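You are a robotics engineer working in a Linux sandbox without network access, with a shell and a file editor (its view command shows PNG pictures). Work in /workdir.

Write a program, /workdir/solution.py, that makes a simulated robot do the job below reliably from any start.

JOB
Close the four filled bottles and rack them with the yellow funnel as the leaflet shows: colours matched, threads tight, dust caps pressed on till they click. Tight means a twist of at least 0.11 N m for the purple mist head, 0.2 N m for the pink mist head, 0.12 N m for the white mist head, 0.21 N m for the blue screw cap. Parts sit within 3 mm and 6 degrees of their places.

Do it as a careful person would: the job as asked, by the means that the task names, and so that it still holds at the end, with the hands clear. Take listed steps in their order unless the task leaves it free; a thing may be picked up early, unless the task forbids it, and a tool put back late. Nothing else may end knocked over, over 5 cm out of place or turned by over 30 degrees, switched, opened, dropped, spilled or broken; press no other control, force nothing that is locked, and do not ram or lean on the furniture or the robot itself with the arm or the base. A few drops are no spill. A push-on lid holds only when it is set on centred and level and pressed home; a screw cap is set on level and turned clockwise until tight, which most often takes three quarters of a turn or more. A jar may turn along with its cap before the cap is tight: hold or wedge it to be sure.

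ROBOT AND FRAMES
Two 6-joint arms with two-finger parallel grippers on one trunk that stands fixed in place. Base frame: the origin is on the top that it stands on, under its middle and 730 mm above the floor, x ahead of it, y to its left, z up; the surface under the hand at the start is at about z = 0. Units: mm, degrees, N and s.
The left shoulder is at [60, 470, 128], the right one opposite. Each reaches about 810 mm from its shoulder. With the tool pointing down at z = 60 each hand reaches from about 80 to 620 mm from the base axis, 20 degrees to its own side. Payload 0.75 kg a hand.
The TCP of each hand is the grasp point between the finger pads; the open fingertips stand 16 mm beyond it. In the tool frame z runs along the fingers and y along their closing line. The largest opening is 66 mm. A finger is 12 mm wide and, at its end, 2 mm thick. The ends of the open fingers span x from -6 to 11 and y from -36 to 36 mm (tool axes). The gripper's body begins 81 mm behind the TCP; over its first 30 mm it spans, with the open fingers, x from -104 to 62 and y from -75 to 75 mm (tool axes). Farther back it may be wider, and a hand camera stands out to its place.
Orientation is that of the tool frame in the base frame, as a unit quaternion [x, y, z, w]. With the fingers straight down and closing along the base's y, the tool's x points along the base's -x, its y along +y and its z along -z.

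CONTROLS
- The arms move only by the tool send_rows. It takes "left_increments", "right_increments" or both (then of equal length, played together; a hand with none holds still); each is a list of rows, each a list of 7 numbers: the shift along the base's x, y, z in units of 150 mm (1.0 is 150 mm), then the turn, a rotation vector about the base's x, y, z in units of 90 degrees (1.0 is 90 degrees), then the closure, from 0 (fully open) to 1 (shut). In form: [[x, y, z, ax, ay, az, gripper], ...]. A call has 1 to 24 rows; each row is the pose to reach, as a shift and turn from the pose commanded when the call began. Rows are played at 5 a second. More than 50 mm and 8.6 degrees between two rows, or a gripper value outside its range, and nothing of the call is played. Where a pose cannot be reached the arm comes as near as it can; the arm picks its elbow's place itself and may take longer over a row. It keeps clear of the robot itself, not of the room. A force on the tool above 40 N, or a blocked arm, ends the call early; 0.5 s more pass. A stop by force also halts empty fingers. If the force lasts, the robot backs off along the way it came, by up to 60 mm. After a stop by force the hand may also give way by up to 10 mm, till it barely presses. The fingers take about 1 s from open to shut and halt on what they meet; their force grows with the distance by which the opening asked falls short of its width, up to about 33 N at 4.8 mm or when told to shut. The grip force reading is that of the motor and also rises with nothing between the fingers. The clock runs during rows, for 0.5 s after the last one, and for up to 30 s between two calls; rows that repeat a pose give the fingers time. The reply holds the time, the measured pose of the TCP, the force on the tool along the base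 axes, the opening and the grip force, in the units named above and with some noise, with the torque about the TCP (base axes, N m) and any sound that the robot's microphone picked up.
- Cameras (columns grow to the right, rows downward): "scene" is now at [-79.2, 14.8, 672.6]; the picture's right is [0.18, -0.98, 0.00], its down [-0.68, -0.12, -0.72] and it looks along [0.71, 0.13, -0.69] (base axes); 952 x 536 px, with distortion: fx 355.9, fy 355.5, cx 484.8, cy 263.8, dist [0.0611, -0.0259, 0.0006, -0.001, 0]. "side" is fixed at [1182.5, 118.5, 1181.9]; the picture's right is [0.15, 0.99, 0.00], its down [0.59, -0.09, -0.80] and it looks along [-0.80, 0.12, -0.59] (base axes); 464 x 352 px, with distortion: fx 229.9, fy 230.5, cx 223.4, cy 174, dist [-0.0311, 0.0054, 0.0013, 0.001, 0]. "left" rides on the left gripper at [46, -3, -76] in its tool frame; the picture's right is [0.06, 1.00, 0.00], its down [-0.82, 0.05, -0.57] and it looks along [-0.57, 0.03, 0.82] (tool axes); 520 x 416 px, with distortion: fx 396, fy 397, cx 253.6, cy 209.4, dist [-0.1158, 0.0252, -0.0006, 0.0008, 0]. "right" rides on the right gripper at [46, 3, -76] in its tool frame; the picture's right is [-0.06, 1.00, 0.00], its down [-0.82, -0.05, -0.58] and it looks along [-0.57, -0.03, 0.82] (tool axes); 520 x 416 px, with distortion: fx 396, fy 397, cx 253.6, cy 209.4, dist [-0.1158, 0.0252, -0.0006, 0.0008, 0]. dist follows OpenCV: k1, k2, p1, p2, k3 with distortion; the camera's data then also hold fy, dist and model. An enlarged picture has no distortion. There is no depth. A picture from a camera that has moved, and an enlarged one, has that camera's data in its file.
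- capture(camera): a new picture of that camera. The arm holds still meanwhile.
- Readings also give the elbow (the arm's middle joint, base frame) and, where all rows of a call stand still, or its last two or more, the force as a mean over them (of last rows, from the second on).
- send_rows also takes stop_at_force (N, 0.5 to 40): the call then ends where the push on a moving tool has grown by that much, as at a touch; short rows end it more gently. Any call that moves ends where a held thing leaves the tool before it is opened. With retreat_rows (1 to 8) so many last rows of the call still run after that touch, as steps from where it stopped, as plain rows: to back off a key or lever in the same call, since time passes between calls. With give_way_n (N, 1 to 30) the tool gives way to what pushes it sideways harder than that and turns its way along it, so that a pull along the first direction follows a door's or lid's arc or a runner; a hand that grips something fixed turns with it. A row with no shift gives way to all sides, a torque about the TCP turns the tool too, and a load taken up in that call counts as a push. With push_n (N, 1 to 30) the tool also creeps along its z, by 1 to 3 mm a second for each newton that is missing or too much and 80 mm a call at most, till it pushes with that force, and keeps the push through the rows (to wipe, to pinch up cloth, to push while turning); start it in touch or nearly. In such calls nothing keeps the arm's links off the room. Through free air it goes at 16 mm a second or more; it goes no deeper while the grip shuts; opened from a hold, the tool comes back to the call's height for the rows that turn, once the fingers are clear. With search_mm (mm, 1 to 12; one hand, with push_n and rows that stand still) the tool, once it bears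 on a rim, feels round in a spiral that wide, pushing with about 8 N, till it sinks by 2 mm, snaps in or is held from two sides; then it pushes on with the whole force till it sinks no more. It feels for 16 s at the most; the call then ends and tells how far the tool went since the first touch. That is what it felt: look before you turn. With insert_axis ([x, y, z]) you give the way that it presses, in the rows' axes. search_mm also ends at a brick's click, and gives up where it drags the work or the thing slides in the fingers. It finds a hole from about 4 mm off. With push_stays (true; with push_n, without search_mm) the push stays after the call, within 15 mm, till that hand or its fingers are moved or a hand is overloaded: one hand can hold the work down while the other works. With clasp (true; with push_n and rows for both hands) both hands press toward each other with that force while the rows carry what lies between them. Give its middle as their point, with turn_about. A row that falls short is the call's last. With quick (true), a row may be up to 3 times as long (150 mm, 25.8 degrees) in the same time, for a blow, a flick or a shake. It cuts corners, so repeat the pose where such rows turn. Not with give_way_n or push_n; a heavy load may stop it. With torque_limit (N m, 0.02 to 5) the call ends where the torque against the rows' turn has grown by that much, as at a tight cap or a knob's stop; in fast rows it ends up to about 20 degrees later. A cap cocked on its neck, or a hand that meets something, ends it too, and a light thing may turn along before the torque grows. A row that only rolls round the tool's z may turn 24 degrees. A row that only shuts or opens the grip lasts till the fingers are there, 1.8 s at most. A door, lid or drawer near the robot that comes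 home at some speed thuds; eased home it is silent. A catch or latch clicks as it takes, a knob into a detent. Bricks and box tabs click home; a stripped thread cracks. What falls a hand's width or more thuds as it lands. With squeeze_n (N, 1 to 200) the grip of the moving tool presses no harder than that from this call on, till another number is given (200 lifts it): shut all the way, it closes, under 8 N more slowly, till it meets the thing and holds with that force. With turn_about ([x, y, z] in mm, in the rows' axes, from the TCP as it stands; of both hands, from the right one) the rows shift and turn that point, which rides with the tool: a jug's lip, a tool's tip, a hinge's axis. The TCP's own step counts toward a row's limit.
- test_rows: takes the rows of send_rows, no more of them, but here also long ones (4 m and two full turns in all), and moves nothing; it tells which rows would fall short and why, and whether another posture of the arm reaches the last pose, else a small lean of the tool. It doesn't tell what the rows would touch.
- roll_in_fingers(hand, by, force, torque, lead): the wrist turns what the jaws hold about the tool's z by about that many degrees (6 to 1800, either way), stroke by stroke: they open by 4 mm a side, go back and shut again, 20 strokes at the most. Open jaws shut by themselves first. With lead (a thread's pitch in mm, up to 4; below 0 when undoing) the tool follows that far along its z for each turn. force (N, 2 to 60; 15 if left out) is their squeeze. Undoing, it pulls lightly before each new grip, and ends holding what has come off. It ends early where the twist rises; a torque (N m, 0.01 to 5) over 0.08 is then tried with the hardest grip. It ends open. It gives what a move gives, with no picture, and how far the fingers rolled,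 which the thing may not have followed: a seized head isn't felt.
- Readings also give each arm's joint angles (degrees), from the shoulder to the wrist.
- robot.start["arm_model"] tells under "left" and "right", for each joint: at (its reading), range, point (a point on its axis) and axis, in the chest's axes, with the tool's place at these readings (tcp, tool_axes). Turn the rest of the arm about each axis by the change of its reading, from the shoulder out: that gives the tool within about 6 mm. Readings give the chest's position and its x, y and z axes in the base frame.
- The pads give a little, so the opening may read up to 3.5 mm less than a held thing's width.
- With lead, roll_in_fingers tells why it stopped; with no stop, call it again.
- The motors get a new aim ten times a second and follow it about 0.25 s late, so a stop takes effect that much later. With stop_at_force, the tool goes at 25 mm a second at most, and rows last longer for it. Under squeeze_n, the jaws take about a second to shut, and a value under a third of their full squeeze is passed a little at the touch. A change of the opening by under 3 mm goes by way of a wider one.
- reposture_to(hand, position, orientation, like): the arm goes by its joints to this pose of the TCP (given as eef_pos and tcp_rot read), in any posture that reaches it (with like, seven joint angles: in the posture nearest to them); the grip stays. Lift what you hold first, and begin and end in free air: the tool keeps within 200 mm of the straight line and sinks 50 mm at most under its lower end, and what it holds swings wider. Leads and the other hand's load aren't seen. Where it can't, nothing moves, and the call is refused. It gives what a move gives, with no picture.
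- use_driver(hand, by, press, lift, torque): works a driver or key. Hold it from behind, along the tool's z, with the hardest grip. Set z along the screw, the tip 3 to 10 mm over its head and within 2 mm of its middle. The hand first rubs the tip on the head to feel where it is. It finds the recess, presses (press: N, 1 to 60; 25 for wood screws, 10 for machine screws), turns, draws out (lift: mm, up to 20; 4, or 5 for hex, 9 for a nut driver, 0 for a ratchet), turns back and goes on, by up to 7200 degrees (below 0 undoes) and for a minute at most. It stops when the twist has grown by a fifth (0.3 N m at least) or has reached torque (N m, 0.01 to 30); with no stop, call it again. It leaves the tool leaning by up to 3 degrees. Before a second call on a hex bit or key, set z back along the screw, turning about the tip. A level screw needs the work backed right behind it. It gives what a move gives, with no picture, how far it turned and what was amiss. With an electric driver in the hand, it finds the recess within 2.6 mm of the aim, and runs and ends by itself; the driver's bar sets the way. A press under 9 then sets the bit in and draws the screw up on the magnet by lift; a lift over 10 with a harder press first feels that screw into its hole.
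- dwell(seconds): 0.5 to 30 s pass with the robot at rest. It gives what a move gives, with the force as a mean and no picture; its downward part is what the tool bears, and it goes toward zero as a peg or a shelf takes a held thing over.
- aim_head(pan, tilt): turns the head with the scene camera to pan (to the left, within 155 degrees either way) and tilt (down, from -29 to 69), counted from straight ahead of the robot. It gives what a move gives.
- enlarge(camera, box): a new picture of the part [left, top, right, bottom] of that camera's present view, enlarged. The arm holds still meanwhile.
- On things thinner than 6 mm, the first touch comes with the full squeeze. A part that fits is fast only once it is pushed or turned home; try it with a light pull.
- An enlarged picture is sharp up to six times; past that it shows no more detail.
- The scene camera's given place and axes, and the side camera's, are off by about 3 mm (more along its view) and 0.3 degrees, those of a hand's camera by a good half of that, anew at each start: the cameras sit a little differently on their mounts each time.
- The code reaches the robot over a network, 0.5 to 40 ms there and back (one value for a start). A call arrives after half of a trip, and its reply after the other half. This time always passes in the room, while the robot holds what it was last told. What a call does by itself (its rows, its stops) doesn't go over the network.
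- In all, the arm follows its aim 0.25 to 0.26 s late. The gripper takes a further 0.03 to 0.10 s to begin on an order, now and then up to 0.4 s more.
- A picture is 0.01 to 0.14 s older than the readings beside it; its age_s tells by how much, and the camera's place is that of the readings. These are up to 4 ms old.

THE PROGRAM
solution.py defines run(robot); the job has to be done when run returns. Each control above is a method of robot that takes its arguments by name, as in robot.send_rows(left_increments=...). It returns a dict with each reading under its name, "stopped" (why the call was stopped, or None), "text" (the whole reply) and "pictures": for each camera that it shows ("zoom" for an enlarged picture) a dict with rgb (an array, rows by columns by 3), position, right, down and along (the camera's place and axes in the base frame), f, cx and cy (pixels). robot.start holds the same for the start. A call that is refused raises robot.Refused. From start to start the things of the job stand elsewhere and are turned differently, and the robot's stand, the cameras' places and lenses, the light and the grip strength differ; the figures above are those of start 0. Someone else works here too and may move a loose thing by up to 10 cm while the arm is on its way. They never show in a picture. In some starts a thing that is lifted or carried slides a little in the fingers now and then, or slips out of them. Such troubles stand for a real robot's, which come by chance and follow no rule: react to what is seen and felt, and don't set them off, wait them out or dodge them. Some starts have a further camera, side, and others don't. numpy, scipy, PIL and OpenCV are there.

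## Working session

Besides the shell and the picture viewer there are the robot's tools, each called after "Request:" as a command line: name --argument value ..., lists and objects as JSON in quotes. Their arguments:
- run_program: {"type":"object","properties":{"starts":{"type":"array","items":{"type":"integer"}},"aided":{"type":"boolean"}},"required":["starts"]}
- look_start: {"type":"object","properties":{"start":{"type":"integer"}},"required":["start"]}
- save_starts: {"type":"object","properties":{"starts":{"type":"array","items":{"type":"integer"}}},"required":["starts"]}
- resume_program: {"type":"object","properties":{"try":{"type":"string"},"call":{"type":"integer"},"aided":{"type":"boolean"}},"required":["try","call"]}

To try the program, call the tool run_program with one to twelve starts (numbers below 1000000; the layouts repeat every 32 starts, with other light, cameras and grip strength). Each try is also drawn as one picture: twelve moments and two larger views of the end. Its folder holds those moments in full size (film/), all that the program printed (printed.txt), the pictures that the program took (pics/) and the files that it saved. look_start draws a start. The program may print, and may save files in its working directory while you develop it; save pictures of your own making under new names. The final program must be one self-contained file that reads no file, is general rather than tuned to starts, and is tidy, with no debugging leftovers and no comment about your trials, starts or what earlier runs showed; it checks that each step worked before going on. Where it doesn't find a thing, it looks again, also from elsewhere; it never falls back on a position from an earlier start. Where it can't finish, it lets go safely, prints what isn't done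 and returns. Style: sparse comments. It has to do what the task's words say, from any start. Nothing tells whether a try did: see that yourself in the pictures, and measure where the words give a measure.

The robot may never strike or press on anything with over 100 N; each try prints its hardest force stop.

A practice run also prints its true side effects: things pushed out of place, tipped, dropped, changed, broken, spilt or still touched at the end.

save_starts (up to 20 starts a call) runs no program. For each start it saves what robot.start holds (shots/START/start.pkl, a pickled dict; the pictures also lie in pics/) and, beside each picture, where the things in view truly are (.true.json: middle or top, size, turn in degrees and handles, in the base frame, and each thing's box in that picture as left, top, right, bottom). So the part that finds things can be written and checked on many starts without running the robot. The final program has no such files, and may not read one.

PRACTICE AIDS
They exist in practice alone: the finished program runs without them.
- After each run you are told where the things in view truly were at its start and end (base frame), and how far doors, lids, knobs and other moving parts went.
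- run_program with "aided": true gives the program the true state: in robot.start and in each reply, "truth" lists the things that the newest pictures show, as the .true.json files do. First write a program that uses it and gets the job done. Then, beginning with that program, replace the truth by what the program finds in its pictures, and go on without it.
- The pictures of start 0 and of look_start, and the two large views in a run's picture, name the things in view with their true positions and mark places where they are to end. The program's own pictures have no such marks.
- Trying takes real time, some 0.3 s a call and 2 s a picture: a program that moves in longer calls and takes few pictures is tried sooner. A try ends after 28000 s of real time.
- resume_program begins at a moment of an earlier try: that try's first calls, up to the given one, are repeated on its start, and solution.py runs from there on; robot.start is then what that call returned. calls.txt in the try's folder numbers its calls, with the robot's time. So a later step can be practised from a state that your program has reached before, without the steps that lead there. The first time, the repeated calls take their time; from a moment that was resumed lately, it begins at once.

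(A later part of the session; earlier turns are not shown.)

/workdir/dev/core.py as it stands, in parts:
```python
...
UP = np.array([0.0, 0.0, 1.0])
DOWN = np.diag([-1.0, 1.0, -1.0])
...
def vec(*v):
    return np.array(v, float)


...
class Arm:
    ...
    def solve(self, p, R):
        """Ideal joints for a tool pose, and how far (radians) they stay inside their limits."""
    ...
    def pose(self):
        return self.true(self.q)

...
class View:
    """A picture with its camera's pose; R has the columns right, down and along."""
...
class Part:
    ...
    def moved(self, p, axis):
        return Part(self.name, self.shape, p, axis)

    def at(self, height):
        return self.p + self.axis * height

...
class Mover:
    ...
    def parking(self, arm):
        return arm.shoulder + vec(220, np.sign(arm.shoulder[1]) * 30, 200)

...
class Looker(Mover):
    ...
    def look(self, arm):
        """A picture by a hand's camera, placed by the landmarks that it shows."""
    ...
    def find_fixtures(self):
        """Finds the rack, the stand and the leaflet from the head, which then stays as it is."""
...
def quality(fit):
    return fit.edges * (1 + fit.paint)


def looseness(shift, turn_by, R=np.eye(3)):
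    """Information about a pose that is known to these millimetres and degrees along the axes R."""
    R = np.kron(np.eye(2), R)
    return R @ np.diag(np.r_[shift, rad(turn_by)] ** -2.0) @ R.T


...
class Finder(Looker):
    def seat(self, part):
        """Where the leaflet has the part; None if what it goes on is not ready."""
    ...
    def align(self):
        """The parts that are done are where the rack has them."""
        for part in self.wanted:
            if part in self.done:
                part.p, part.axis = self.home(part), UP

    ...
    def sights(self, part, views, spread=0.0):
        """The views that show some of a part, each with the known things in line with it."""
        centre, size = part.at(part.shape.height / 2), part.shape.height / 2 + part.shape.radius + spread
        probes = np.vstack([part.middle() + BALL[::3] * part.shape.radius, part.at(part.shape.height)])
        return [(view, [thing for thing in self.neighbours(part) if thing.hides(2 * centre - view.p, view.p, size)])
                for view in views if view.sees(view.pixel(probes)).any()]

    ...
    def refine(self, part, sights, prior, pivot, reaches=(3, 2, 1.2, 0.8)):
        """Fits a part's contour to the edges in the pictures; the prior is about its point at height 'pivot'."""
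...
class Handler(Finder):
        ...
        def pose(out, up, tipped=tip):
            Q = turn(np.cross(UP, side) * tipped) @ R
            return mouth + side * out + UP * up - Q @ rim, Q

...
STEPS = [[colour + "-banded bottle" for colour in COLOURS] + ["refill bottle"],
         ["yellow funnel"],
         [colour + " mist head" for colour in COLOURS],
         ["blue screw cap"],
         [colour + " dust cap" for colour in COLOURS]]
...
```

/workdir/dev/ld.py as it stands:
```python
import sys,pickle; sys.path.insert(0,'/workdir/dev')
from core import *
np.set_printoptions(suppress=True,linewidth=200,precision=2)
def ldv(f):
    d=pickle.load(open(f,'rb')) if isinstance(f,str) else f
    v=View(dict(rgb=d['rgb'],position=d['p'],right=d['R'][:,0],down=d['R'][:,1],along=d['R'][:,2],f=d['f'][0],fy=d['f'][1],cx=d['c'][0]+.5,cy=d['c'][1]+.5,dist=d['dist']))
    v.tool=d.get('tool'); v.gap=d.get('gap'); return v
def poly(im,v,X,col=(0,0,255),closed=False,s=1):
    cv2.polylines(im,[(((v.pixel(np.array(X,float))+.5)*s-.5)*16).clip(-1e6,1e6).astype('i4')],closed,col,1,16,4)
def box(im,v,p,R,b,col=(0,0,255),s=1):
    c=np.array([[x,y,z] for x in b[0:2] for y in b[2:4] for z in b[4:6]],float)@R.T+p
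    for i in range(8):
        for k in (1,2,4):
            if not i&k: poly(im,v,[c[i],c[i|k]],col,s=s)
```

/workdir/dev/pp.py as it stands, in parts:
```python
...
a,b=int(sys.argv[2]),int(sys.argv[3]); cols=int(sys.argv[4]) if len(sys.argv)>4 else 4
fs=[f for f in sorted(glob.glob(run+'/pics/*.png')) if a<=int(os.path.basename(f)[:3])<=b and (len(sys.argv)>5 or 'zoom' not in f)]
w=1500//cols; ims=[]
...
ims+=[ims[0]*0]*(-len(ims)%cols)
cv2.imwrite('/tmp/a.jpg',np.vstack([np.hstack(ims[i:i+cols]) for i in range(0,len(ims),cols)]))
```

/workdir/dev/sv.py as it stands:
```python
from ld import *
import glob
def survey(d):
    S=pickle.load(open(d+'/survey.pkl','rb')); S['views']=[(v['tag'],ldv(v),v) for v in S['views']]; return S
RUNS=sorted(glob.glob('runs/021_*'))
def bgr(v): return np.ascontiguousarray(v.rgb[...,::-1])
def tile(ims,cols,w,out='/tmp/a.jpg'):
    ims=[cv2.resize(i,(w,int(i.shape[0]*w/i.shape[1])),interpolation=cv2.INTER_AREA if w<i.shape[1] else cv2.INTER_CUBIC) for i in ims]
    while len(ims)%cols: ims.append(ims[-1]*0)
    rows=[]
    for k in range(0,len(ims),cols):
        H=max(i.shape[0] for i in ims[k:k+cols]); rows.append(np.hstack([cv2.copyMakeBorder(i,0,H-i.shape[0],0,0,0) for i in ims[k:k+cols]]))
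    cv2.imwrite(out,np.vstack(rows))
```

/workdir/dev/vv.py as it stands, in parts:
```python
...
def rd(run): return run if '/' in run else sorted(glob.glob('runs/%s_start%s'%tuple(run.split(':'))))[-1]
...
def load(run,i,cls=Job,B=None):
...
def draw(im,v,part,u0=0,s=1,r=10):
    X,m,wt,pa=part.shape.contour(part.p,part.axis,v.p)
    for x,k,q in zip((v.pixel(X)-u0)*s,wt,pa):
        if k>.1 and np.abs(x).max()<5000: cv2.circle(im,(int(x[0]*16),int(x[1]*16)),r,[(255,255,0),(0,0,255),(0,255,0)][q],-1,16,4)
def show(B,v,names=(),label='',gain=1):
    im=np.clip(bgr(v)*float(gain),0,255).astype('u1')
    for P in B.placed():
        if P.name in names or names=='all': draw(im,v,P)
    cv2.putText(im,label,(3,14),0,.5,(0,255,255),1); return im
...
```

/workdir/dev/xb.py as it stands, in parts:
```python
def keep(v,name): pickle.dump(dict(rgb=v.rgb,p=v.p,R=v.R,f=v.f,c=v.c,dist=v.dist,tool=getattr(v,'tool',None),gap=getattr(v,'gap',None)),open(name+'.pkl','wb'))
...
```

```bash
cd /workdir && cat src/40_look.py
```

```text
# ---------------------------------------------------------------- looking

BALL = unit(list(itertools.product((-1, -0.5, 0.5, 1), repeat=3)))


def block_fingers(view, arm):
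    p, R = arm.pose()
    corners = vec((8, -1.5, 18), (-8, -1.5, 18), (8, 5, 18), (14, -1.5, -25), (-16, -1.5, -25), (14, 22, -25),
                  (16, -1.5, -55), (-25, -1.5, -55), (16, 30, -55)) + (0, arm.gap / 2, 0)
    along = np.linspace(0, 1, 6)[:, None, None, None]
    for side in -1, 1:
        view.block(p + ((corners[:, None] * along + corners * (1 - along)) * (1, side, 1)) @ R.T)


def block_arm(view, arm):
    centres, radii = arm_balls(arm, arm.q, arm.gap)
    fingers = centres[radii == 0]
    groups = [fingers[side::2, None] + BALL * 3 for side in (0, 1)]
    groups += [centres[k] + BALL * (radii[k] * 1.15 + 5) for k in np.flatnonzero(radii)]
    for points in groups:
        if ((points - view.p) @ view.R[:, 2]).min() > 20:
            view.block(points)


class Looker(Mover):
    def hidden(self, X, eye, skip=()):
        """Which points lie behind something known."""
        hidden = np.zeros(X.shape[:-1], bool)
        for fixture in self.fixtures + [self.leaflet]:
            hidden |= fixture.hides(X, eye, -1.5)
        for part in self.placed():
            if part not in skip:
                hidden |= part.hides(X, eye, 1.5)
        return hidden

    def balance(self, view, camera):
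        """Gives the view its tones: brightness, redness and blueness, measured against the mat."""
        X = vec(*[self.board.point(x, y, 8) for x in range(-65, 66, 10) for y in range(-210, 211, 15)])
        u = view.pixel(X)
        u = u[view.sees(u) & ~self.hidden(X, view.p)]
        tones = np.log(view.soft + 6) @ np.array([[1 / 3, 1, 0], [1 / 3, -1, -1], [1 / 3, 0, 1]], "f4")
        if len(u) > 150 or camera not in self.casts:
            self.casts[camera] = np.nanmedian(sample(tones, u), 0)
        view.tones = tones - self.casts[camera]

    def look(self, arm):
        """A picture by a hand's camera, placed by the landmarks that it shows."""
        picture = self.call("capture", camera=arm.name)["pictures"][arm.name]
        arm.note_mount(picture)
        view = View(picture)
        view.p, view.R = expected = arm.camera(arm.q)
        block_fingers(view, arm)
        block_arm(view, self.other(arm))
        edges = np.concatenate([f.edges for f in self.fixtures])
        edges = edges[~self.hidden(edges[:, 0], view.p)]
        doubt = arm.camera_doubt() * 2 + np.diag([1.0] * 3 + [rad(0.25) ** 2] * 3)
        unsure = np.sqrt(np.diag(doubt)[3:].max()) * view.f[0] > 8
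        fits = []
        for R in likely_turns(view, edges) if unsure else [view.R]:
            view.p, view.R = expected[0], R
            fits.append(locate_camera(view, edges, expected, doubt, (12, 9, 6, 4, 3, 2)) + (view.p, view.R))
        information, fitting, seen, share, p, R = max(fits, key=lambda fit: fit[1] * (fit[3] + 0.3))
        view.fit = fitting, seen, share, False  # DEV
        if (fitting > 30 and share > 0.15) if unsure else fitting > max(15, seen / 2):
            view.fit = fitting, seen, share, True  # DEV
            arm.learn(p, R, information)
        view.p, view.R = arm.camera(arm.q)
        self.balance(view, arm.name)
        return view

    def zoom(self, arm, view, centre, width):
        """An enlarged picture of about this width (mm) round a point of a view that was just taken."""
        half = np.clip(view.scale(centre) * width / 2, view.size[0] / 12, view.size[0] / 2 - 1)
        half = half * view.size / view.size[0]
        middle = np.clip(view.pixel(centre), half, view.size - half)
        box = [int(v) for v in np.r_[middle - half, middle + half]]
        camera = arm.name if arm else "scene"
        zoomed = View(self.call("enlarge", camera=camera, box=box)["pictures"]["zoom"])
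        zoomed.p, zoomed.R = view.p, view.R
        for other in self.arms:
            (block_fingers if other is arm else block_arm)(zoomed, other)
        self.balance(zoomed, camera)
        return zoomed

    def vantage(self, arm, target, distance, way=UP):
        """Brings a hand's camera to where it sees the target from about this direction."""
        ways = unit(unit(way) + self.random.normal(0, 0.25, (16, 1, 3)) * np.linspace(0, 1.5, 16)[:, None, None])
        R = frame(ways) @ about(2, rad(np.arange(0, 360, 15))) @ DOWN @ frame(unit(arm.mount_R @ (0, -0.2, 1))).T
        eyes = target + ways * distance
        q, room = arm.joints_for(eyes - R @ arm.mount_p, R)
        cost = norm((q - arm.q) * LEVERS) + 20 * angle_between(ways, way) + 4 * angle_between(R[..., 2], -UP)
        hidden = vec(*[any(f.hides(target + UP * 9, eye) for f in self.fixtures) for eye in eyes[:, 0]])
        usable = room > rad(3)
        q, cost = q[usable], (cost + 2000 * hidden[:, None])[usable]
        clear = self.hand_room(arm, q, 66, self.obstacles(arm)) > 25
        if not clear.any():
            raise Trouble("the %s hand cannot look there" % arm.name)
        self.travel(arm, q[clear][cost[clear].argmin()])

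    def overview(self, centre, width):
        return self.zoom(None, self.scene, centre, width)

    def scene_view(self):
        view = View(self.call("capture", camera="scene")["pictures"]["scene"])
        if self.scene:
            view.p, view.R = self.scene.p, self.scene.R
        return view

    def find_fixtures(self):
        """Finds the rack, the stand and the leaflet from the head, which then stays as it is."""
        for pan, tilt in (-15, 55), (-28, 50), (0, 48):
            self.call("aim_head", pan=pan, tilt=tilt)
            self.call("dwell", seconds=0.5)
            self.scene = None
            scene = self.scene = self.scene_view()
            shares = [self.find_fixture(scene, fixture, range(100, 600, 8)) for fixture in self.fixtures]
            view = self.overview((self.rack.p + self.board.p) / 2 + (20, 0, 20), 800)
            fit_fixtures(view, self.fixtures, (10, 6, 3, 2, 2), 1)
            scene.p, scene.R = view.p, view.R
            scene.grey = cv2.morphologyEx(scene.grey, cv2.MORPH_CLOSE, np.ones((5, 5)))
            if min(*shares, self.find_fixture(scene, self.leaflet, range(300, 700, 8))) > 0.3:
                return
            self.casts.clear()
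        raise Trouble("the rack, the stand or the leaflet is not in view")

    def find_fixture(self, view, fixture, xs):
        fits = []
        for pose in search_fixture(view, fixture, xs, range(-450, 450, 8)):
            fixture.place(pose)
            fits.append((fit_fixtures(view, [fixture], (7, 7, 5, 3, 2), 0.01)[0], fixture.pose))
        share, pose = max(fits, key=lambda fit: fit[0])
        fixture.place(pose)
        return share
```

```bash
cd /workdir && ls dev; cat dev/vv.py; cat src/20_view.py | head -90; cat runs/033_start297/pics/216_right.json; ls runs | tail -60 | tr '\n' ' '
```

```text
a.jpg
aid.py
ca.py
cache.py
cal1.py
cal2.py
cal20.pkl
cal24.pkl
cal3.py
cal30.pkl
cal4.py
cal5.pkl
cal5.py
cl.py
core.py
d1.py
dry.py
e1.py
e10.py
e11.py
e12.py
e2.py
e3.py
e4.py
e5.py
e6.py
e7.py
e8.py
e9.py
ed.py
fr1.py
fr2.py
fu.py
fu2.py
fu3.py
geo.py
h1.py
hk.py
hy30.pkl
hy5.pkl
k1.pkl
k1.py
k2.py
kin.py
lay.py
ld.py
lg.py
lib0.py
m0.jpg
m1.jpg
m2.jpg
m3.jpg
mc.py
mc2.py
mont.py
mv.py
p3.py
pl.py
pl2.py
pp.py
rec.py
rep.py
sh.sh
shp.py
sv.py
t1.py
th.py
tile.py
tr.py
tt.py
tv.py
versions
vis0.py
vv.py
x1.py
x2.py
x3.py
x4.py
x5.py
x6.py
x7.py
x8.py
x9.py
xa.py
xb.py
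xc.py
xd.py
xp.py
from ld import *
import glob,time,os
from sv import tile,bgr
def rd(run): return run if '/' in run else sorted(glob.glob('runs/%s_start%s'%tuple(run.split(':'))))[-1]
_st={}
def load(run,i,cls=Job,B=None):
    run=rd(run); d=pickle.load(open(run+'/v/%03d.pkl'%i,'rb'))
    if run not in _st: _st[run]=pickle.load(open(run+'/log.pkl','rb'))[0]
    class Fake: start=_st[run]
    B=B or cls(Fake())
    for f,p in zip((B.rack,B.board,B.leaflet),d['poses']): f.place(p)
    for n,(p,a,m) in d['parts'].items(): P=B.parts[n]; P.p,P.axis,P.merit=p,a,m
    B.done={B.parts[n] for n in d['done']}
    for a,x in zip(B.arms,d['arms']):
        a.q,a.gap,a.errors,a.mount_p,a.mount_R,a.grip=(x[k] for k in('q','gap','errors','mount_p','mount_R','grip')); a.hold=x['hold'] and Hold(*x['hold'][:len(Hold._fields)]); a.held=x['held'] and B.parts[x['held']]
    d['rgb']=cv2.imdecode(d['png'],1); v=ldv(d); v.blocked=np.unpackbits(d['blocked'])[:v.blocked.size].reshape(v.blocked.shape).astype('f4')
    B.casts=dict(d['casts']); B.balance(v,d['camera']); v.d=d; v.tag=d['tag']; v.arm=[a for a in B.arms if a.name==d['camera']][0] if d['camera']!='scene' else None
    return B,v
def truth(v,n):
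    t=v.d['truth'].get(n); return t and (vec(*t['centre'])+v.d['off'],t['tilt'])
def draw(im,v,part,u0=0,s=1,r=10):
    X,m,wt,pa=part.shape.contour(part.p,part.axis,v.p)
    for x,k,q in zip((v.pixel(X)-u0)*s,wt,pa):
        if k>.1 and np.abs(x).max()<5000: cv2.circle(im,(int(x[0]*16),int(x[1]*16)),r,[(255,255,0),(0,0,255),(0,255,0)][q],-1,16,4)
def show(B,v,names=(),label='',gain=1):
    im=np.clip(bgr(v)*float(gain),0,255).astype('u1')
    for P in B.placed():
        if P.name in names or names=='all': draw(im,v,P)
    cv2.putText(im,label,(3,14),0,.5,(0,255,255),1); return im
def crop(v,part,w=240,on=True,half=None,label=''):
    c=part.at(part.shape.height/2 if part.shape is not HEAD else 88); u=v.pixel(c); h=(half or max(part.shape.radius*1.7,part.shape.height*.6*(part.shape is not HEAD),24))*v.scale(c); s=w/2/h
    im=cv2.warpAffine(bgr(v),np.array([[s,0,w/2-u[0]*s],[0,s,w/2-u[1]*s]]),(w,w),flags=cv2.INTER_CUBIC)
    if on: draw(im,v,part,u-h,s,12)
    cv2.putText(im,label,(3,12),0,.42,(0,255,255),1); return im
if __name__=='__main__':
    ims=[]
    for a in sys.argv[2:]:
        r,s,ids=a.split(':')
        for i in ids.split(','):
            B,v=load(r+':'+s,int(i)); n=v.tag.split(' ',1)[-1]; ims.append(show(B,v,[n],'%s:%s %s'%(s,i,v.tag)))
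    c=int(sys.argv[1]); tile(ims,c,min(520,1500//c))
# ---------------------------------------------------------------- pictures and landmarks

class View:
    """A picture with its camera's pose; R has the columns right, down and along."""

    def __init__(self, picture):
        self.rgb = np.asarray(picture["rgb"])
        self.p = np.array(picture["position"], float)
        self.R = Rotation.from_matrix(np.array([picture["right"], picture["down"], picture["along"]]).T).as_matrix()
        self.f = vec(picture["f"], picture.get("fy", picture["f"]))
        self.c = vec(picture["cx"], picture["cy"]) - 0.5
        self.dist = np.array(picture.get("dist", np.zeros(5)), float)
        self.size = vec(*self.rgb.shape[1::-1])
        self.soft = cv2.GaussianBlur(self.rgb.astype("f4"), (0, 0), 0.7)
        self.grey = self.soft.mean(2)
        self.blocked = np.zeros(self.rgb.shape[:2], "f4")
        self.tones = self.colour = self.paints = None

    def pixel(self, X, p=None, R=None):
        Y = (X - (self.p if p is None else p)) @ (self.R if R is None else R)
        x, y = np.moveaxis(np.clip(Y[..., :2] / np.maximum(Y[..., 2:], 1), -1.6, 1.6), -1, 0)
        k1, k2, p1, p2 = self.dist[:4]
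        r = x * x + y * y
        k = 1 + k1 * r + k2 * r * r
        return np.stack([x * k + 2 * p1 * x * y + p2 * (r + 2 * x * x),
                         y * k + p1 * (r + 2 * y * y) + 2 * p2 * x * y], -1) * self.f + self.c

    def sees(self, u):
        return sample(self.blocked, u, 1.0) < 0.01

    def scale(self, X):
        """Pixels to the millimetre at these points."""
        return self.f[0] / np.maximum((X - self.p) @ self.R[:, 2], 10)

    def paint(self, colour):
        """For each pixel and each paint of a part of this colour, how alike they look."""
        if colour != self.colour:
            own, liquid = likeness(self.tones, colour), likeness(self.tones, "liquid")
            self.colour, self.paints = colour, np.dstack([0 * own, own, liquid]).astype("f4")
        return self.paints

    def block(self, points):
        cv2.fillConvexPoly(self.blocked, cv2.convexHull(self.pixel(points).reshape(-1, 2).astype("i4")), 1.0)


def ramp(x, zero, one):
    return np.clip((x - zero) / (one - zero), 0, 1)


def likeness(tones, colour):
    light, red, blue = cv2.split(tones)
    if colour == "purple":
        return ramp(np.minimum(red, blue), 0.1, 0.3)
    if colour == "pink":
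        return ramp(red + 0.9 * blue, 0.11, 0.19) * ramp(blue, 0.2, 0.08) * ramp(light, -1.4, -1)
    if colour == "blue":
        return ramp(blue, 0.12, 0.35) * ramp(red, 0, -0.12)
    if colour == "yellow":
        return ramp(blue, -0.5, -1)
    if colour == "green":
        return ramp(red, -0.08, -0.25) * ramp(blue, 0.25, 0.1)
    if colour == "label":
        return np.maximum(likeness(tones, "green"), likeness(tones, "liquid"))
    if colour == "liquid":
        return (ramp(blue + 0.8 * red, -0.06, -0.14) * ramp(blue, -0.7, -0.5) * ramp(red, -0.12, -0.04)
                * ramp(light, -1.1, -0.8))
    warm = np.maximum(ramp(red - blue, 0.025, 0.06), ramp(light, 0.25, 0.4))
    return warm * ramp(np.abs(red), 0.115, 0.08) * ramp(np.abs(blue), 0.2, 0.15) * ramp(light, -0.9, -0.5)


def sample(image, u, outside=np.nan):
    flat = u.reshape(-1, 2).astype("f4")
    count = len(flat)
    flat = np.concatenate([flat, np.zeros((-count % 512 + 512, 2), "f4")]).reshape(-1, 512, 2)
    out = cv2.remap(image, flat, None, cv2.INTER_LINEAR, borderMode=cv2.BORDER_CONSTANT, borderValue=(outside,) * 4)
    return out.reshape((-1,) + image.shape[2:])[:count].reshape(u.shape[:-1] + image.shape[2:])


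def outline(x0, x1, y0, y1, z, step=5, bright=1):
    """Edge samples of a level rectangle: point, direction to the bright side, direction along."""
    out = []
    for x in np.arange(x0 + step / 2, x1, step):
        out += [((x, y0, z), (0, bright, 0), (1, 0, 0)), ((x, y1, z), (0, -bright, 0), (1, 0, 0))]
    for y in np.arange(y0 + step / 2, y1, step):
        out += [((x0, y, z), (bright, 0, 0), (0, 1, 0)), ((x1, y, z), (-bright, 0, 0), (0, 1, 0))]
    return np.array(out, float)


def hole(x, y, z, radius):
    out = about(2, np.linspace(0, 2 * np.pi, int(radius) + 8, endpoint=False))
{"position": [208.3, -133.0, 191.6], "right": [-0.9932, 0.1163, -0.0115], "down": [0.0863, 0.7958, 0.5993], "along": [0.0789, 0.5943, -0.8004], "f": 396.0, "cx": 253.6, "cy": 209.4, "fy": 397.0, "dist": [-0.1158, 0.0252, -0.0006, 0.0008, 0], "model": "radial", "age_s": 0.08}026_start95 027_start111 027_start129 027_start135 027_start136 027_start137 027_start138 027_start151 027_start155 027_start76 027_start95 028_start161 028_start164 028_start165 028_start166 028_start171 028_start174 028_start178 028_start179 028_start182 028_start186 029_start192 029_start194 029_start195 029_start205 029_start207 029_start208 029_start209 029_start212 030_start165 030_start182 030_start231 030_start232 030_start233 030_start234 030_start236 030_start247 030_start251 030_start255 031_start260 031_start261 031_start267 031_start270 031_start277 031_start280 031_start281 031_start284 031_start285 031_start286 032_start286 033_start288 033_start289 033_start290 033_start291 033_start294 033_start295 033_start296 033_start297 033_start298 033_start300 
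```

```bash
cd /workdir && sed -n 1,175p src/25_parts.py
```

```text
# ---------------------------------------------------------------- the parts and the room they take

def frame(axis):
    return swing(UP, axis + vec(1e-9, 0, 0))


PLAIN, OWN, LIQUID = range(3)


class Shape:
    """A solid of revolution, described by cylinders that enclose it (radius, from, to), its walls
    (from, to, both radii, paint) and its rims (height, radius, rounding, which end, paint).
    A throat (height, radius) is an inner rim that shows through the open top."""

    def __init__(self, stack, walls=(), rims=(), opaque=False, tilts=(0,), middle=None, throat=None):
        self.stack, self.opaque, self.tilts = stack, opaque, tilts
        self.radius, _, self.height = np.max(stack, 0)
        self.middle = middle or self.height / 2
        around = about(2, np.arange(12) * np.pi / 6)[:, :, 0]
        self.skin = np.concatenate([around * r + UP * z for r, z0, z1 in stack
                                    for z in np.linspace(z0, z1, int((z1 - z0) / 18) + 2)])
        step = 1.5 + self.radius / 10
        marks, slopes, discs = [], [], []
        for z0, z1, r0, r1, paint in walls:
            count = int(np.hypot(z1 - z0, r1 - r0) / step) + 1
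            slopes.append(unit(vec(z1 - z0, r0 - r1)))
            discs += list(np.linspace((r0, z0), (r1, z1), 3))
            marks += [(r0 + (r1 - r0) * k, z0 + (z1 - z0) * k, 0, side, *slopes[-1], 0, paint)
                      for side in (-1, 1) for k in (np.arange(count) + 0.5) / count]
        for z, r, rounding, end, paint in rims:
            slope = slopes[np.argmin([abs(wall[int(end > 0)] - z) for wall in walls])]
            marks += [(r - rounding, z - end * rounding, rounding, a, *slope, end, paint)
                      for a in np.linspace(0, 2 * np.pi, int(6.3 * r / step), False)]
        outer = len(marks)
        if throat:
            marks += [(*throat[::-1], 0, a, 1, 0, 1, PLAIN) for a in np.linspace(0, 2 * np.pi, 24, False)]
        self.marks, self.discs, self.inner = vec(*marks), vec(*discs).T, np.arange(len(marks)) >= outer

    def contour(self, p, axis, eye, which=slice(None)):
        """Points of the edges seen from the eye, their outward directions, their weights and their paints."""
        r, z, rounding, angle, out, up, end, paint = self.marks[which].T
        height = np.sum((eye - p) * axis, -1)[..., None]
        toward = eye - p - axis * height + 1e-6
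        far, rim = norm(toward)[..., None], end != 0
        grazing = (r - up * (height - z) / out) / far
        angle = np.where(rim, angle, angle * np.arccos(grazing.clip(-1, 1)))
        cos, sin = np.cos(angle), np.sin(angle)
        radial = np.stack([cos, sin, 0 * cos], -1)
        X = radial * r[:, None] + UP * z[:, None]
        sight = np.stack([far, 0 * far, height], -1) - X
        normal = radial * out[:, None] + UP * up[:, None]
        along = np.where(rim[:, None], radial[..., [1, 0, 2]] * (-1, 1, 0), UP * out[:, None] - radial * up[:, None])
        across = np.cross(along, unit(sight))
        wall_seen, end_seen = np.sum(normal * sight, -1) > 0, end * sight[..., 2] > 0
        crease = rim & wall_seen & end_seen
        sharp = wall_seen | end_seen & (self.opaque | (z > self.height - 1))
        shown = np.where(rounding > 5, wall_seen != end_seen, sharp)
        weight = norm(across) * np.where(rim, shown, np.abs(grazing) < 1)
        outward = normal * ~(crease & (not self.opaque))[..., None] + UP * end[:, None]
        across = unit(across) * np.sign(np.sum(across * outward, -1))[..., None]
        X = X + np.where(crease[..., None], unit(outward), across) * rounding[:, None]
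        paint = np.broadcast_to(paint, weight.shape)
        if self.opaque:
            t = (self.discs[1] - z[:, None]) / (sight[..., 2:] + 1e-9)
            x, y = ((X + across * 0.8)[..., k, None] + sight[..., k, None] * t for k in (0, 1))
            covered = x * x + y * y < self.discs[0] ** 2
            behind = covered & (t > 0) & (np.abs(self.discs[1] - z[:, None]) > 2)
            weight = weight * np.where(self.inner[which], behind[..., -1], ~behind.any(-1))
            paint = paint * ~(crease | covered.any(-1))
        axes = np.stack([unit(toward), np.cross(axis, unit(toward)), axis + 0 * toward], -2)
        return p[..., None, :] + X @ axes, across @ axes, weight, paint.astype(int)


def bottle(radius, band, shoulder, rounding, collar, neck, height, hem=OWN):
    wide = radius + 0.2
    walls = [(2, band[0], radius, radius, LIQUID), (*band, wide, wide, OWN),
             (band[1], shoulder, radius, radius, PLAIN), (collar + 2, height, neck, neck, PLAIN)]
    rims = [(0, radius, radius / 7, -1, LIQUID), (band[0], wide, 0, -1, hem), (band[1], wide, 0, 1, hem),
            (shoulder + rounding, radius, rounding, 1, PLAIN), (height, neck, 0, 1, PLAIN)]
    return Shape([(radius, 0, collar - 3), (neck + 1, collar - 3, height)], walls, rims, False, (0, 35, 90), height / 3)


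def cap(radius, foot, height, stack=(), tilts=(0, 25, 90)):
    return Shape([*stack, (radius, foot, height)], [(foot, height, radius, radius, OWN)],
                 [(foot, radius, 0, -1, OWN), (height, radius, 0.7, 1, OWN)], True, tilts, (foot + height) / 2)


def mist_head(foot, stem, tilts):
    walls = [(foot + z0, foot + z1, r, r, OWN) for z0, z1, r in ((0, 13.9, 10.5), (14, 19.8, 8.4), (20, 32.7, 6))]
    rims = [(foot, 10.5, 0, -1, OWN)] + [(z, r, 0.8, 1, OWN) for _, z, r, _, _ in walls]
    stack = [(stem, 0, foot), (10.5, foot, foot + 14), (8.4, foot + 14, foot + 33)]
    return Shape(stack, walls, rims, True, tilts, foot + 14)


SLIM = bottle(16, (45.3, 62.7), 69, 8, 78.5, 8.8, 92)
STOUT = bottle(19.1, (45.8, 63.3), 70, 9, 80.5, 8.8, 94)
REFILL = bottle(26.8, (38, 84), 104, 21, 126, 10.8, 140, PLAIN)
FUNNEL = Shape([(5.9, 0, 26), (15, 26, 40), (26, 40, 60)],
               [(0, 24, 5.1, 5.9, OWN), (24, 55.3, 5.9, 25.6, OWN), (55.3, 60, 25.6, 25.6, OWN)],
               [(55.3, 25.6, 0, -1, OWN), (60, 25.6, 0, 1, OWN), (60, 24.6, 0, 1, PLAIN)],
               True, (0, 68, 180), 50, (24, 4.2))
HEAD = mist_head(72, 1.5, (85,))
DUST_CAP = cap(9.5, 0, 22)
SCREW_CAP = cap(12.8, 0, 15)
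SPARE_SPRAYER = mist_head(81, 19, (0,))
SUPPLY_BOTTLE = cap(13, 143, 163, [(32, 0, 143)], (0,))
PLAIN_SHAPES = FUNNEL, HEAD, DUST_CAP, SCREW_CAP
COLOURS = "purple", "pink", "white"
WANTED = [("refill bottle", REFILL), ("purple-banded bottle", SLIM), ("pink-banded bottle", SLIM),
          ("white-banded bottle", STOUT), ("yellow funnel", FUNNEL), ("blue screw cap", SCREW_CAP),
          *[(colour + " mist head", HEAD) for colour in COLOURS],
          *[(colour + " dust cap", DUST_CAP) for colour in COLOURS]]
TIGHT = {"purple mist head": 0.11, "pink mist head": 0.2, "white mist head": 0.12, "blue screw cap": 0.21}
BYSTANDERS = [("green-capped supply", SUPPLY_BOTTLE),
              *[(colour + " spare sprayer", SPARE_SPRAYER) for colour in COLOURS + ("green", "blue")]]


class Part:
    """A loose thing; p is the middle of its foot, and its axis points to its top."""

    def __init__(self, name, shape, p=None, axis=UP):
        self.name, self.shape, self.p, self.axis = name, shape, p, axis
        self.colour = name.split()[0].split("-")[0].replace("refill", "label")
        self.merit, self.ends_known = 0.0, False
        self.turned, self.fast = 0.0, False
        self.failed, self.margin = [], 1.0

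    def moved(self, p, axis):
        return Part(self.name, self.shape, p, axis)

    def at(self, height):
        return self.p + self.axis * height

    def middle(self):
        return self.at(self.shape.middle)

    def distance(self, X):
        X = X - self.p
        along = X @ self.axis
        out = np.sqrt(np.maximum(np.sum(X * X, -1) - along ** 2, 0))
        gaps = [(out - r, np.maximum(z0 - along, along - z1)) for r, z0, z1 in self.shape.stack]
        return np.min([np.hypot(np.maximum(a, 0), np.maximum(b, 0)) + np.minimum(np.maximum(a, b), 0)
                       for a, b in gaps], 0)

    def hides(self, X, eye, margin=0.0):
        R = frame(self.axis)
        x, y, z = np.moveaxis((X - self.p) @ R, -1, 0)
        dx, dy, dz = np.moveaxis((eye - X) @ R + 1e-9, -1, 0)
        nearest = -(x * dx + y * dy) / (dx * dx + dy * dy)
        hidden = np.zeros(x.shape, bool)
        for r, z0, z1 in self.shape.stack:
            a, b = ((z0 - margin - z) / dz).clip(0, 1), ((z1 + margin - z) / dz).clip(0, 1)
            t = np.clip(nearest, np.minimum(a, b), np.maximum(a, b))
            hidden |= (a != b) & (np.hypot(x + dx * t, y + dy * t) < r + margin)
        return hidden

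    def bounds(self):
        ends = np.array([self.p, self.at(self.shape.height)])
        return ends.min(0) - self.shape.radius, ends.max(0) + self.shape.radius


def post(x, y, radius, height):
    return Part("post", Shape([(radius, 0, height)]), vec(x, y, 0))


# Cross-sections of a finger along the tool's z: from x, to x, thickness.
FINGER = vec((16, -6, 6, 2.5), (0, -11, 10, 7), (-20, -18, 14, 14), (-45, -27, 20, 24), (-62, -27, 20, 27),
             (-80, -18, 18, 30))
# Balls that cover the gripper's body and cameras: x, y, z, radius.
PALM = vec(*[(x, y, -89, 13) for x in (-13, 10) for y in np.linspace(-63, 63, 9)], (-83, 0, -114, 30),
           (-48, 0, -125, 22), (48, 0, -82, 16), (0, 0, -125, 36), (0, 0, -160, 36), (0, 0, -200, 38))
TIP_POINTS = 36


def finger_points(gap):
```

```bash
cd /workdir && cat > dev/rp.py <<'E'
"""replays the pictures of a tidy run"""
from vv import *
import json
def pic(f):
    j=json.load(open(f[:-4]+'.json')); j['rgb']=cv2.imread(f)[...,::-1].copy(); return j
class Rp(Job):
    def call(s,control,**kw):
        if control=='capture': return {'pictures':{kw['camera']:pic(s.scene_f if kw['camera']=='scene' else s.f)}}
        if control=='enlarge': return {'pictures':{'zoom':pic(s.zoom_f)}}
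def replay(run,cam='right',gaps={}):
    run=rd(run)
    class Fake: start=pickle.load(open(rd('026:134')+'/log.pkl','rb'))[0]
    B=Rp(Fake()); fs=sorted(glob.glob(run+'/pics/*.png'))
    B.scene_f=[f for f in fs if 'scene' in f][1]; B.zoom_f=[f for f in fs if 'zoom' in f][0]
    for a in B.arms: a.q=a.solve(B.parking(a),DOWN)[0]
    B.find_fixtures(); a=getattr(B,cam); mp,mR=a.mount_p,a.mount_R; a.note_mount=lambda p:None
    for f in fs:
        i=int(os.path.basename(f)[:3])
        if cam not in f or i==0: continue
        v=View(pic(f)); R=v.R@mR.T; a.q=a.solve(v.p-R@mp,R)[0]; a.gap=gaps.get(i,36 if i>40 else 66); B.f=f
        yield B,a,i,B.look(a)
E
cat > /tmp/t2.py <<'E'
import sys; sys.path.insert(0,'/workdir/dev')
from rp import *
ims=[]; keep={}
for B,a,i,v in replay('033:297',gaps={204:20,208:20,259:20,262:20}):
    col={204:'purple',208:'purple',216:'purple',227:'purple',241:'purple',244:'purple',259:'pink',262:'pink',272:'pink',283:'pink',294:'pink',297:'pink'}.get(i)
    if i==199:
        for n in STEPS[0]: B.done.add(B.parts[n])
        B.align()
    if not col: continue
    H=B.parts[col+' mist head']; b=B.parts[col+'-banded bottle']; seat=B.seat(H).p
    p,R=a.pose(); H.p=seat+UP*0
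    if i in(204,208,259,262): H.p=p-UP*(74.5+9); H.axis=-R[:,2]
    else: H.axis=UP
    keep[i]=v
    fits=[B.refine(H.moved(H.p+s,H.axis),B.sights(H,[v],10),looseness((5,5,5),(5,5,1)),86) for s in vec(*itertools.product((-4,0,4),repeat=3))]
    f=max(fits,key=quality); H.p,H.axis=f.part.p,f.part.axis
    g=B.refine(b,B.sights(b,[v]),looseness((1.2,1.2,.5),(2,2,1)),20,(2,1.2,.8))
    print(i,v.fit,'tcp',p-seat-UP*72,'head collar',H.at(72)-seat-UP*72,'axis',np.degrees(H.axis[:2]),'q %.2f'%quality(f),'bottle top',g.part.at(92)-b.at(92),'%.2f'%g.edges)
    im=show(B,v,[H.name],str(i)); draw(im,v,g.part); ims.append(cv2.resize(im[:280,130:380],None,fx=1.5,fy=1.5))
    if i==297: break
cv2.imwrite('/tmp/a.jpg',np.vstack([np.hstack(ims[k:k+4]) for k in (0,4,8)]))
E
./py /tmp/t2.py
```

```text
204 (61, 65, np.float64(0.45742458180241113), True) tcp [ -1.67   0.8  112.54] head collar [-1.1  -0.24 93.85] axis [-0.22 -0.04] q 1.32 bottle top [-0.22 -0.72  0.  ] 0.65
208 (54, 54, np.float64(0.9999999999999802), True) tcp [-0.7   0.31 40.69] head collar [-0.09 -1.22 23.23] axis [-0.07 -0.27] q 1.04 bottle top [-0.14 -0.45  0.02] 0.85
216 (57, 57, np.float64(0.9999999999999988), True) tcp [ 2.33  0.89 21.53] head collar [1.33 2.93 1.73] axis [0.12 1.1 ] q 1.36 bottle top [1.03 0.16 0.02] 0.93
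227 (106, 107, np.float64(0.9315673211185057), True) tcp [ 1.06  1.02 18.17] head collar [-1.15  2.03  1.2 ] axis [ 0.09 -0.03] q 1.31 bottle top [-0.1  -0.72  0.03] 0.81
241 (79, 82, np.float64(0.6509837157672922), True) tcp [ 0.4  -0.07 13.85] head collar [ 4.04 -1.33 -0.53] axis [-3.6  -0.54] q 1.14 bottle top [0.63 1.09 0.06] 0.87
244 (108, 109, np.float64(0.9488114002163778), True) tcp [ 0.88  2.7  59.31] head collar [ 0.87 -2.31  0.92] axis [ 0.64 -0.18] q 1.20 bottle top [0.65 0.82 0.02] 0.72
259 (108, 140, np.float64(0.48190795334668735), True) tcp [ -1.56   0.21 112.31] head collar [-1.96 -0.04 93.75] axis [-0.21  0.76] q 1.39 bottle top [ 0.29  0.65 -0.01] 0.68
262 (74, 79, np.float64(0.7984190881842159), True) tcp [ 1.24  0.45 40.9 ] head collar [ 0.56  0.78 23.83] axis [-0.46  0.74] q 1.13 bottle top [ 0.54  0.41 -0.02] 0.69
272 (77, 77, np.float64(0.9999999999999988), True) tcp [ 2.18 -0.24 19.76] head collar [ 0.7  -1.38 -2.32] axis [0.32 0.39] q 1.34 bottle top [-0.    0.51  0.01] 0.81
283 (76, 77, np.float64(0.8724113019133759), True) tcp [-0.12  1.37 15.4 ] head collar [ 0.3   0.21 -2.01] axis [0.17 0.28] q 1.18 bottle top [ 0.34 -0.23  0.01] 0.82
294 (43, 44, np.float64(0.8145865062085726), True) tcp [ 0.61  0.93 13.6 ] head collar [ 1.86  0.47 -4.32] axis [-1.53 -0.27] q 1.35 bottle top [1.37 0.44 0.05] 0.81
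297 (100, 107, np.float64(0.5841448990799896), True) tcp [ 1.15  2.25 58.13] head collar [ 0.4   0.28 -2.8 ] axis [-0.79  0.21] q 0.94 bottle top [1.14 0.45 0.02] 0.76
```

View /tmp/a.jpg

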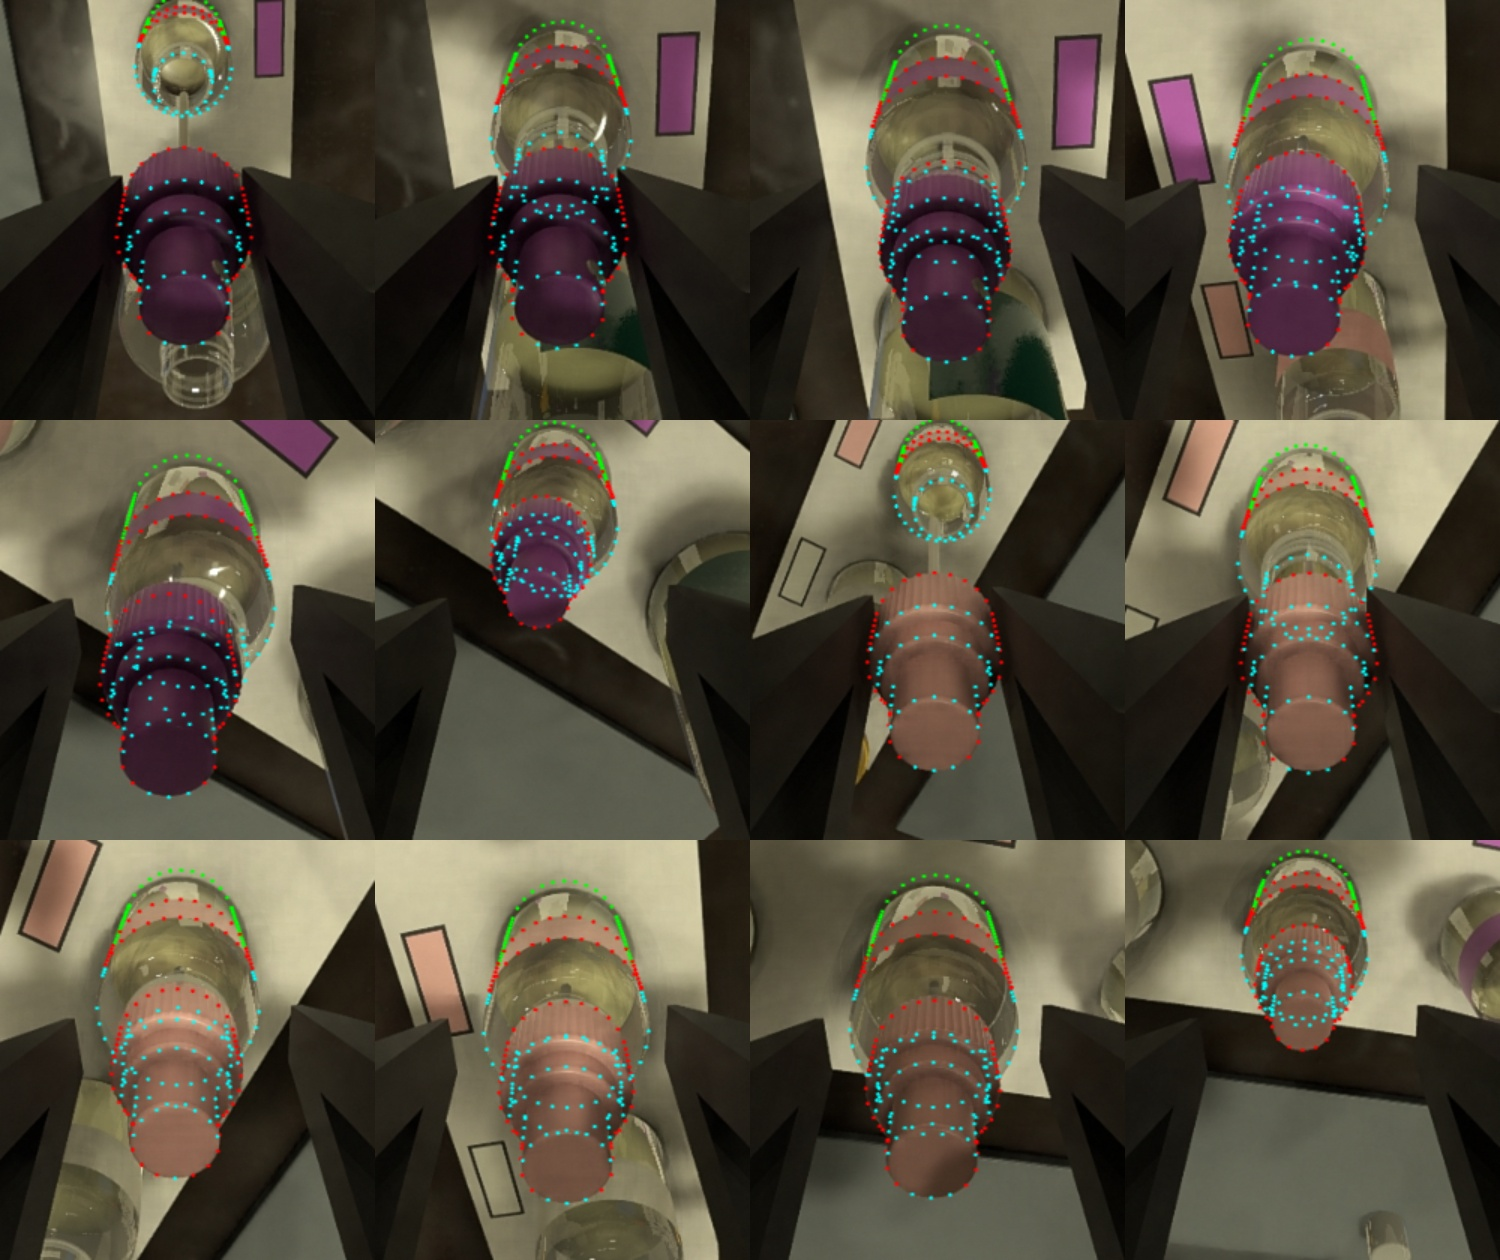

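```bash
cd /workdir && grep -A14 "HOOK" runs/030_start232/out.txt | sed -n 1,60p | cut -c1-200; cat dev/ld.py | head -20; ls -d runs/0{27,28,29,30}_* | wc -l
```

```text
import sys,pickle; sys.path.insert(0,'/workdir/dev')
from core import *
np.set_printoptions(suppress=True,linewidth=200,precision=2)
def ldv(f):
    d=pickle.load(open(f,'rb')) if isinstance(f,str) else f
    v=View(dict(rgb=d['rgb'],position=d['p'],right=d['R'][:,0],down=d['R'][:,1],along=d['R'][:,2],f=d['f'][0],fy=d['f'][1],cx=d['c'][0]+.5,cy=d['c'][1]+.5,dist=d['dist']))
    v.tool=d.get('tool'); v.gap=d.get('gap'); return v
def poly(im,v,X,col=(0,0,255),closed=False,s=1):
    cv2.polylines(im,[(((v.pixel(np.array(X,float))+.5)*s-.5)*16).clip(-1e6,1e6).astype('i4')],closed,col,1,16,4)
def box(im,v,p,R,b,col=(0,0,255),s=1):
    c=np.array([[x,y,z] for x in b[0:2] for y in b[2:4] for z in b[4:6]],float)@R.T+p
    for i in range(8):
        for k in (1,2,4):
            if not i&k: poly(im,v,[c[i],c[i|k]],col,s=s)
38
```

```bash
cd /workdir && for r in runs/0{27,28,29,30}_*; do echo -n "$(basename $r):$(ls $r/v 2>/dev/null | wc -l):$(grep -c TIGHT $r/out.txt) "; done; echo; grep -B6 -A12 "SCREW purple" runs/030_start231/out.txt | cut -c1-200
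```

```text
027_start111:119:4 027_start129:65:0 027_start135:124:4 027_start136:131:4 027_start137:110:4 027_start138:126:4 027_start151:116:4 027_start155:110:4 027_start76:88:0 027_start95:125:4 028_start161:121:4 028_start164:113:4 028_start165:121:4 028_start166:126:4 028_start171:118:4 028_start174:149:4 028_start178:127:4 028_start179:144:4 028_start182:82:0 028_start186:110:4 029_start192:95:1 029_start194:93:1 029_start195:103:1 029_start205:94:1 029_start207:92:1 029_start208:62:1 029_start209:97:1 029_start212:97:1 030_start165:152:4 030_start182:123:4 030_start231:144:4 030_start232:57:0 030_start233:121:4 030_start234:142:4 030_start236:141:4 030_start247:130:4 030_start251:122:4 030_start255:135:4 
247|393   host moved [0.4 0.2 0.0] e[-1 -0 0] t0/0
250|398   grip v70 0.34*0.83 gap 19.6 dmid [-0.1 0.0 0.1] daxis 0.0 e[-1 0 -0] t1/1
250|398   host moved [-0.2 0.4 0.0] e[-1 0 0] t0/0
261|414   lower from [2.3 -0.4 3.1] to [1.4 0.0 0.8] F [2 3 2]
261|414   HOOK pur 0 OK 11 (5.8 1.6 0.6 F-1 b1) (-0.7 0.8 0.2 F2 b0) (-4.0 -0.5 -4.4 F1 b3) (-1.1 -0.6 -6.7 F2 b1) [1 -0 6] t1 y-59
263|415   fit v71 0.53*0.51 moved [0.4 2.5 0.0] e[1 3 -4] t0/0
263|415  SCREW purple mist head w1165
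269|424   shut gap 19.7 F[1 2 2]
271|428    roll 164 z 109.6 lean 0.6 Tz -0.01 F[2 5 14] 
273|430   stroke 329  [1 0 0] t0 y-24 [1 -0 2] t0 y-28
274|430   fit v72 0.56*0.77 moved [0.1 -2.4 -0.1] e[-1 -2 -3] t0/0
278|439   shut gap 19.7 F[0 1 0]
280|442    roll -15 z 107.5 lean 0.1 Tz 0.04 F[-0 0 9] 
282|447    roll 69 z 106.5 lean 7.2 Tz -0.29 F[0 -1 4] STOP
284|449   stroke 563 TIGHT [-0 0 0] t0 y-27 [-0 -0 0] t0 y111
285|449   fit v73 0.54*0.73 moved [1.6 0.0 -0.1] e[2 0 -1] t0/0
288|451   fit v75 0.45*0.59 moved [0.2 0.0 0.0] e[0 0 -0] t0/0
288|451 DONE purple mist head [-0 0 0] t0 y111
288|451 PICK pink mist head [405 -247 22] [0.0 0.0 1.0] right tilt 0 low 74.5 skew 0 cost 30 w1268
```

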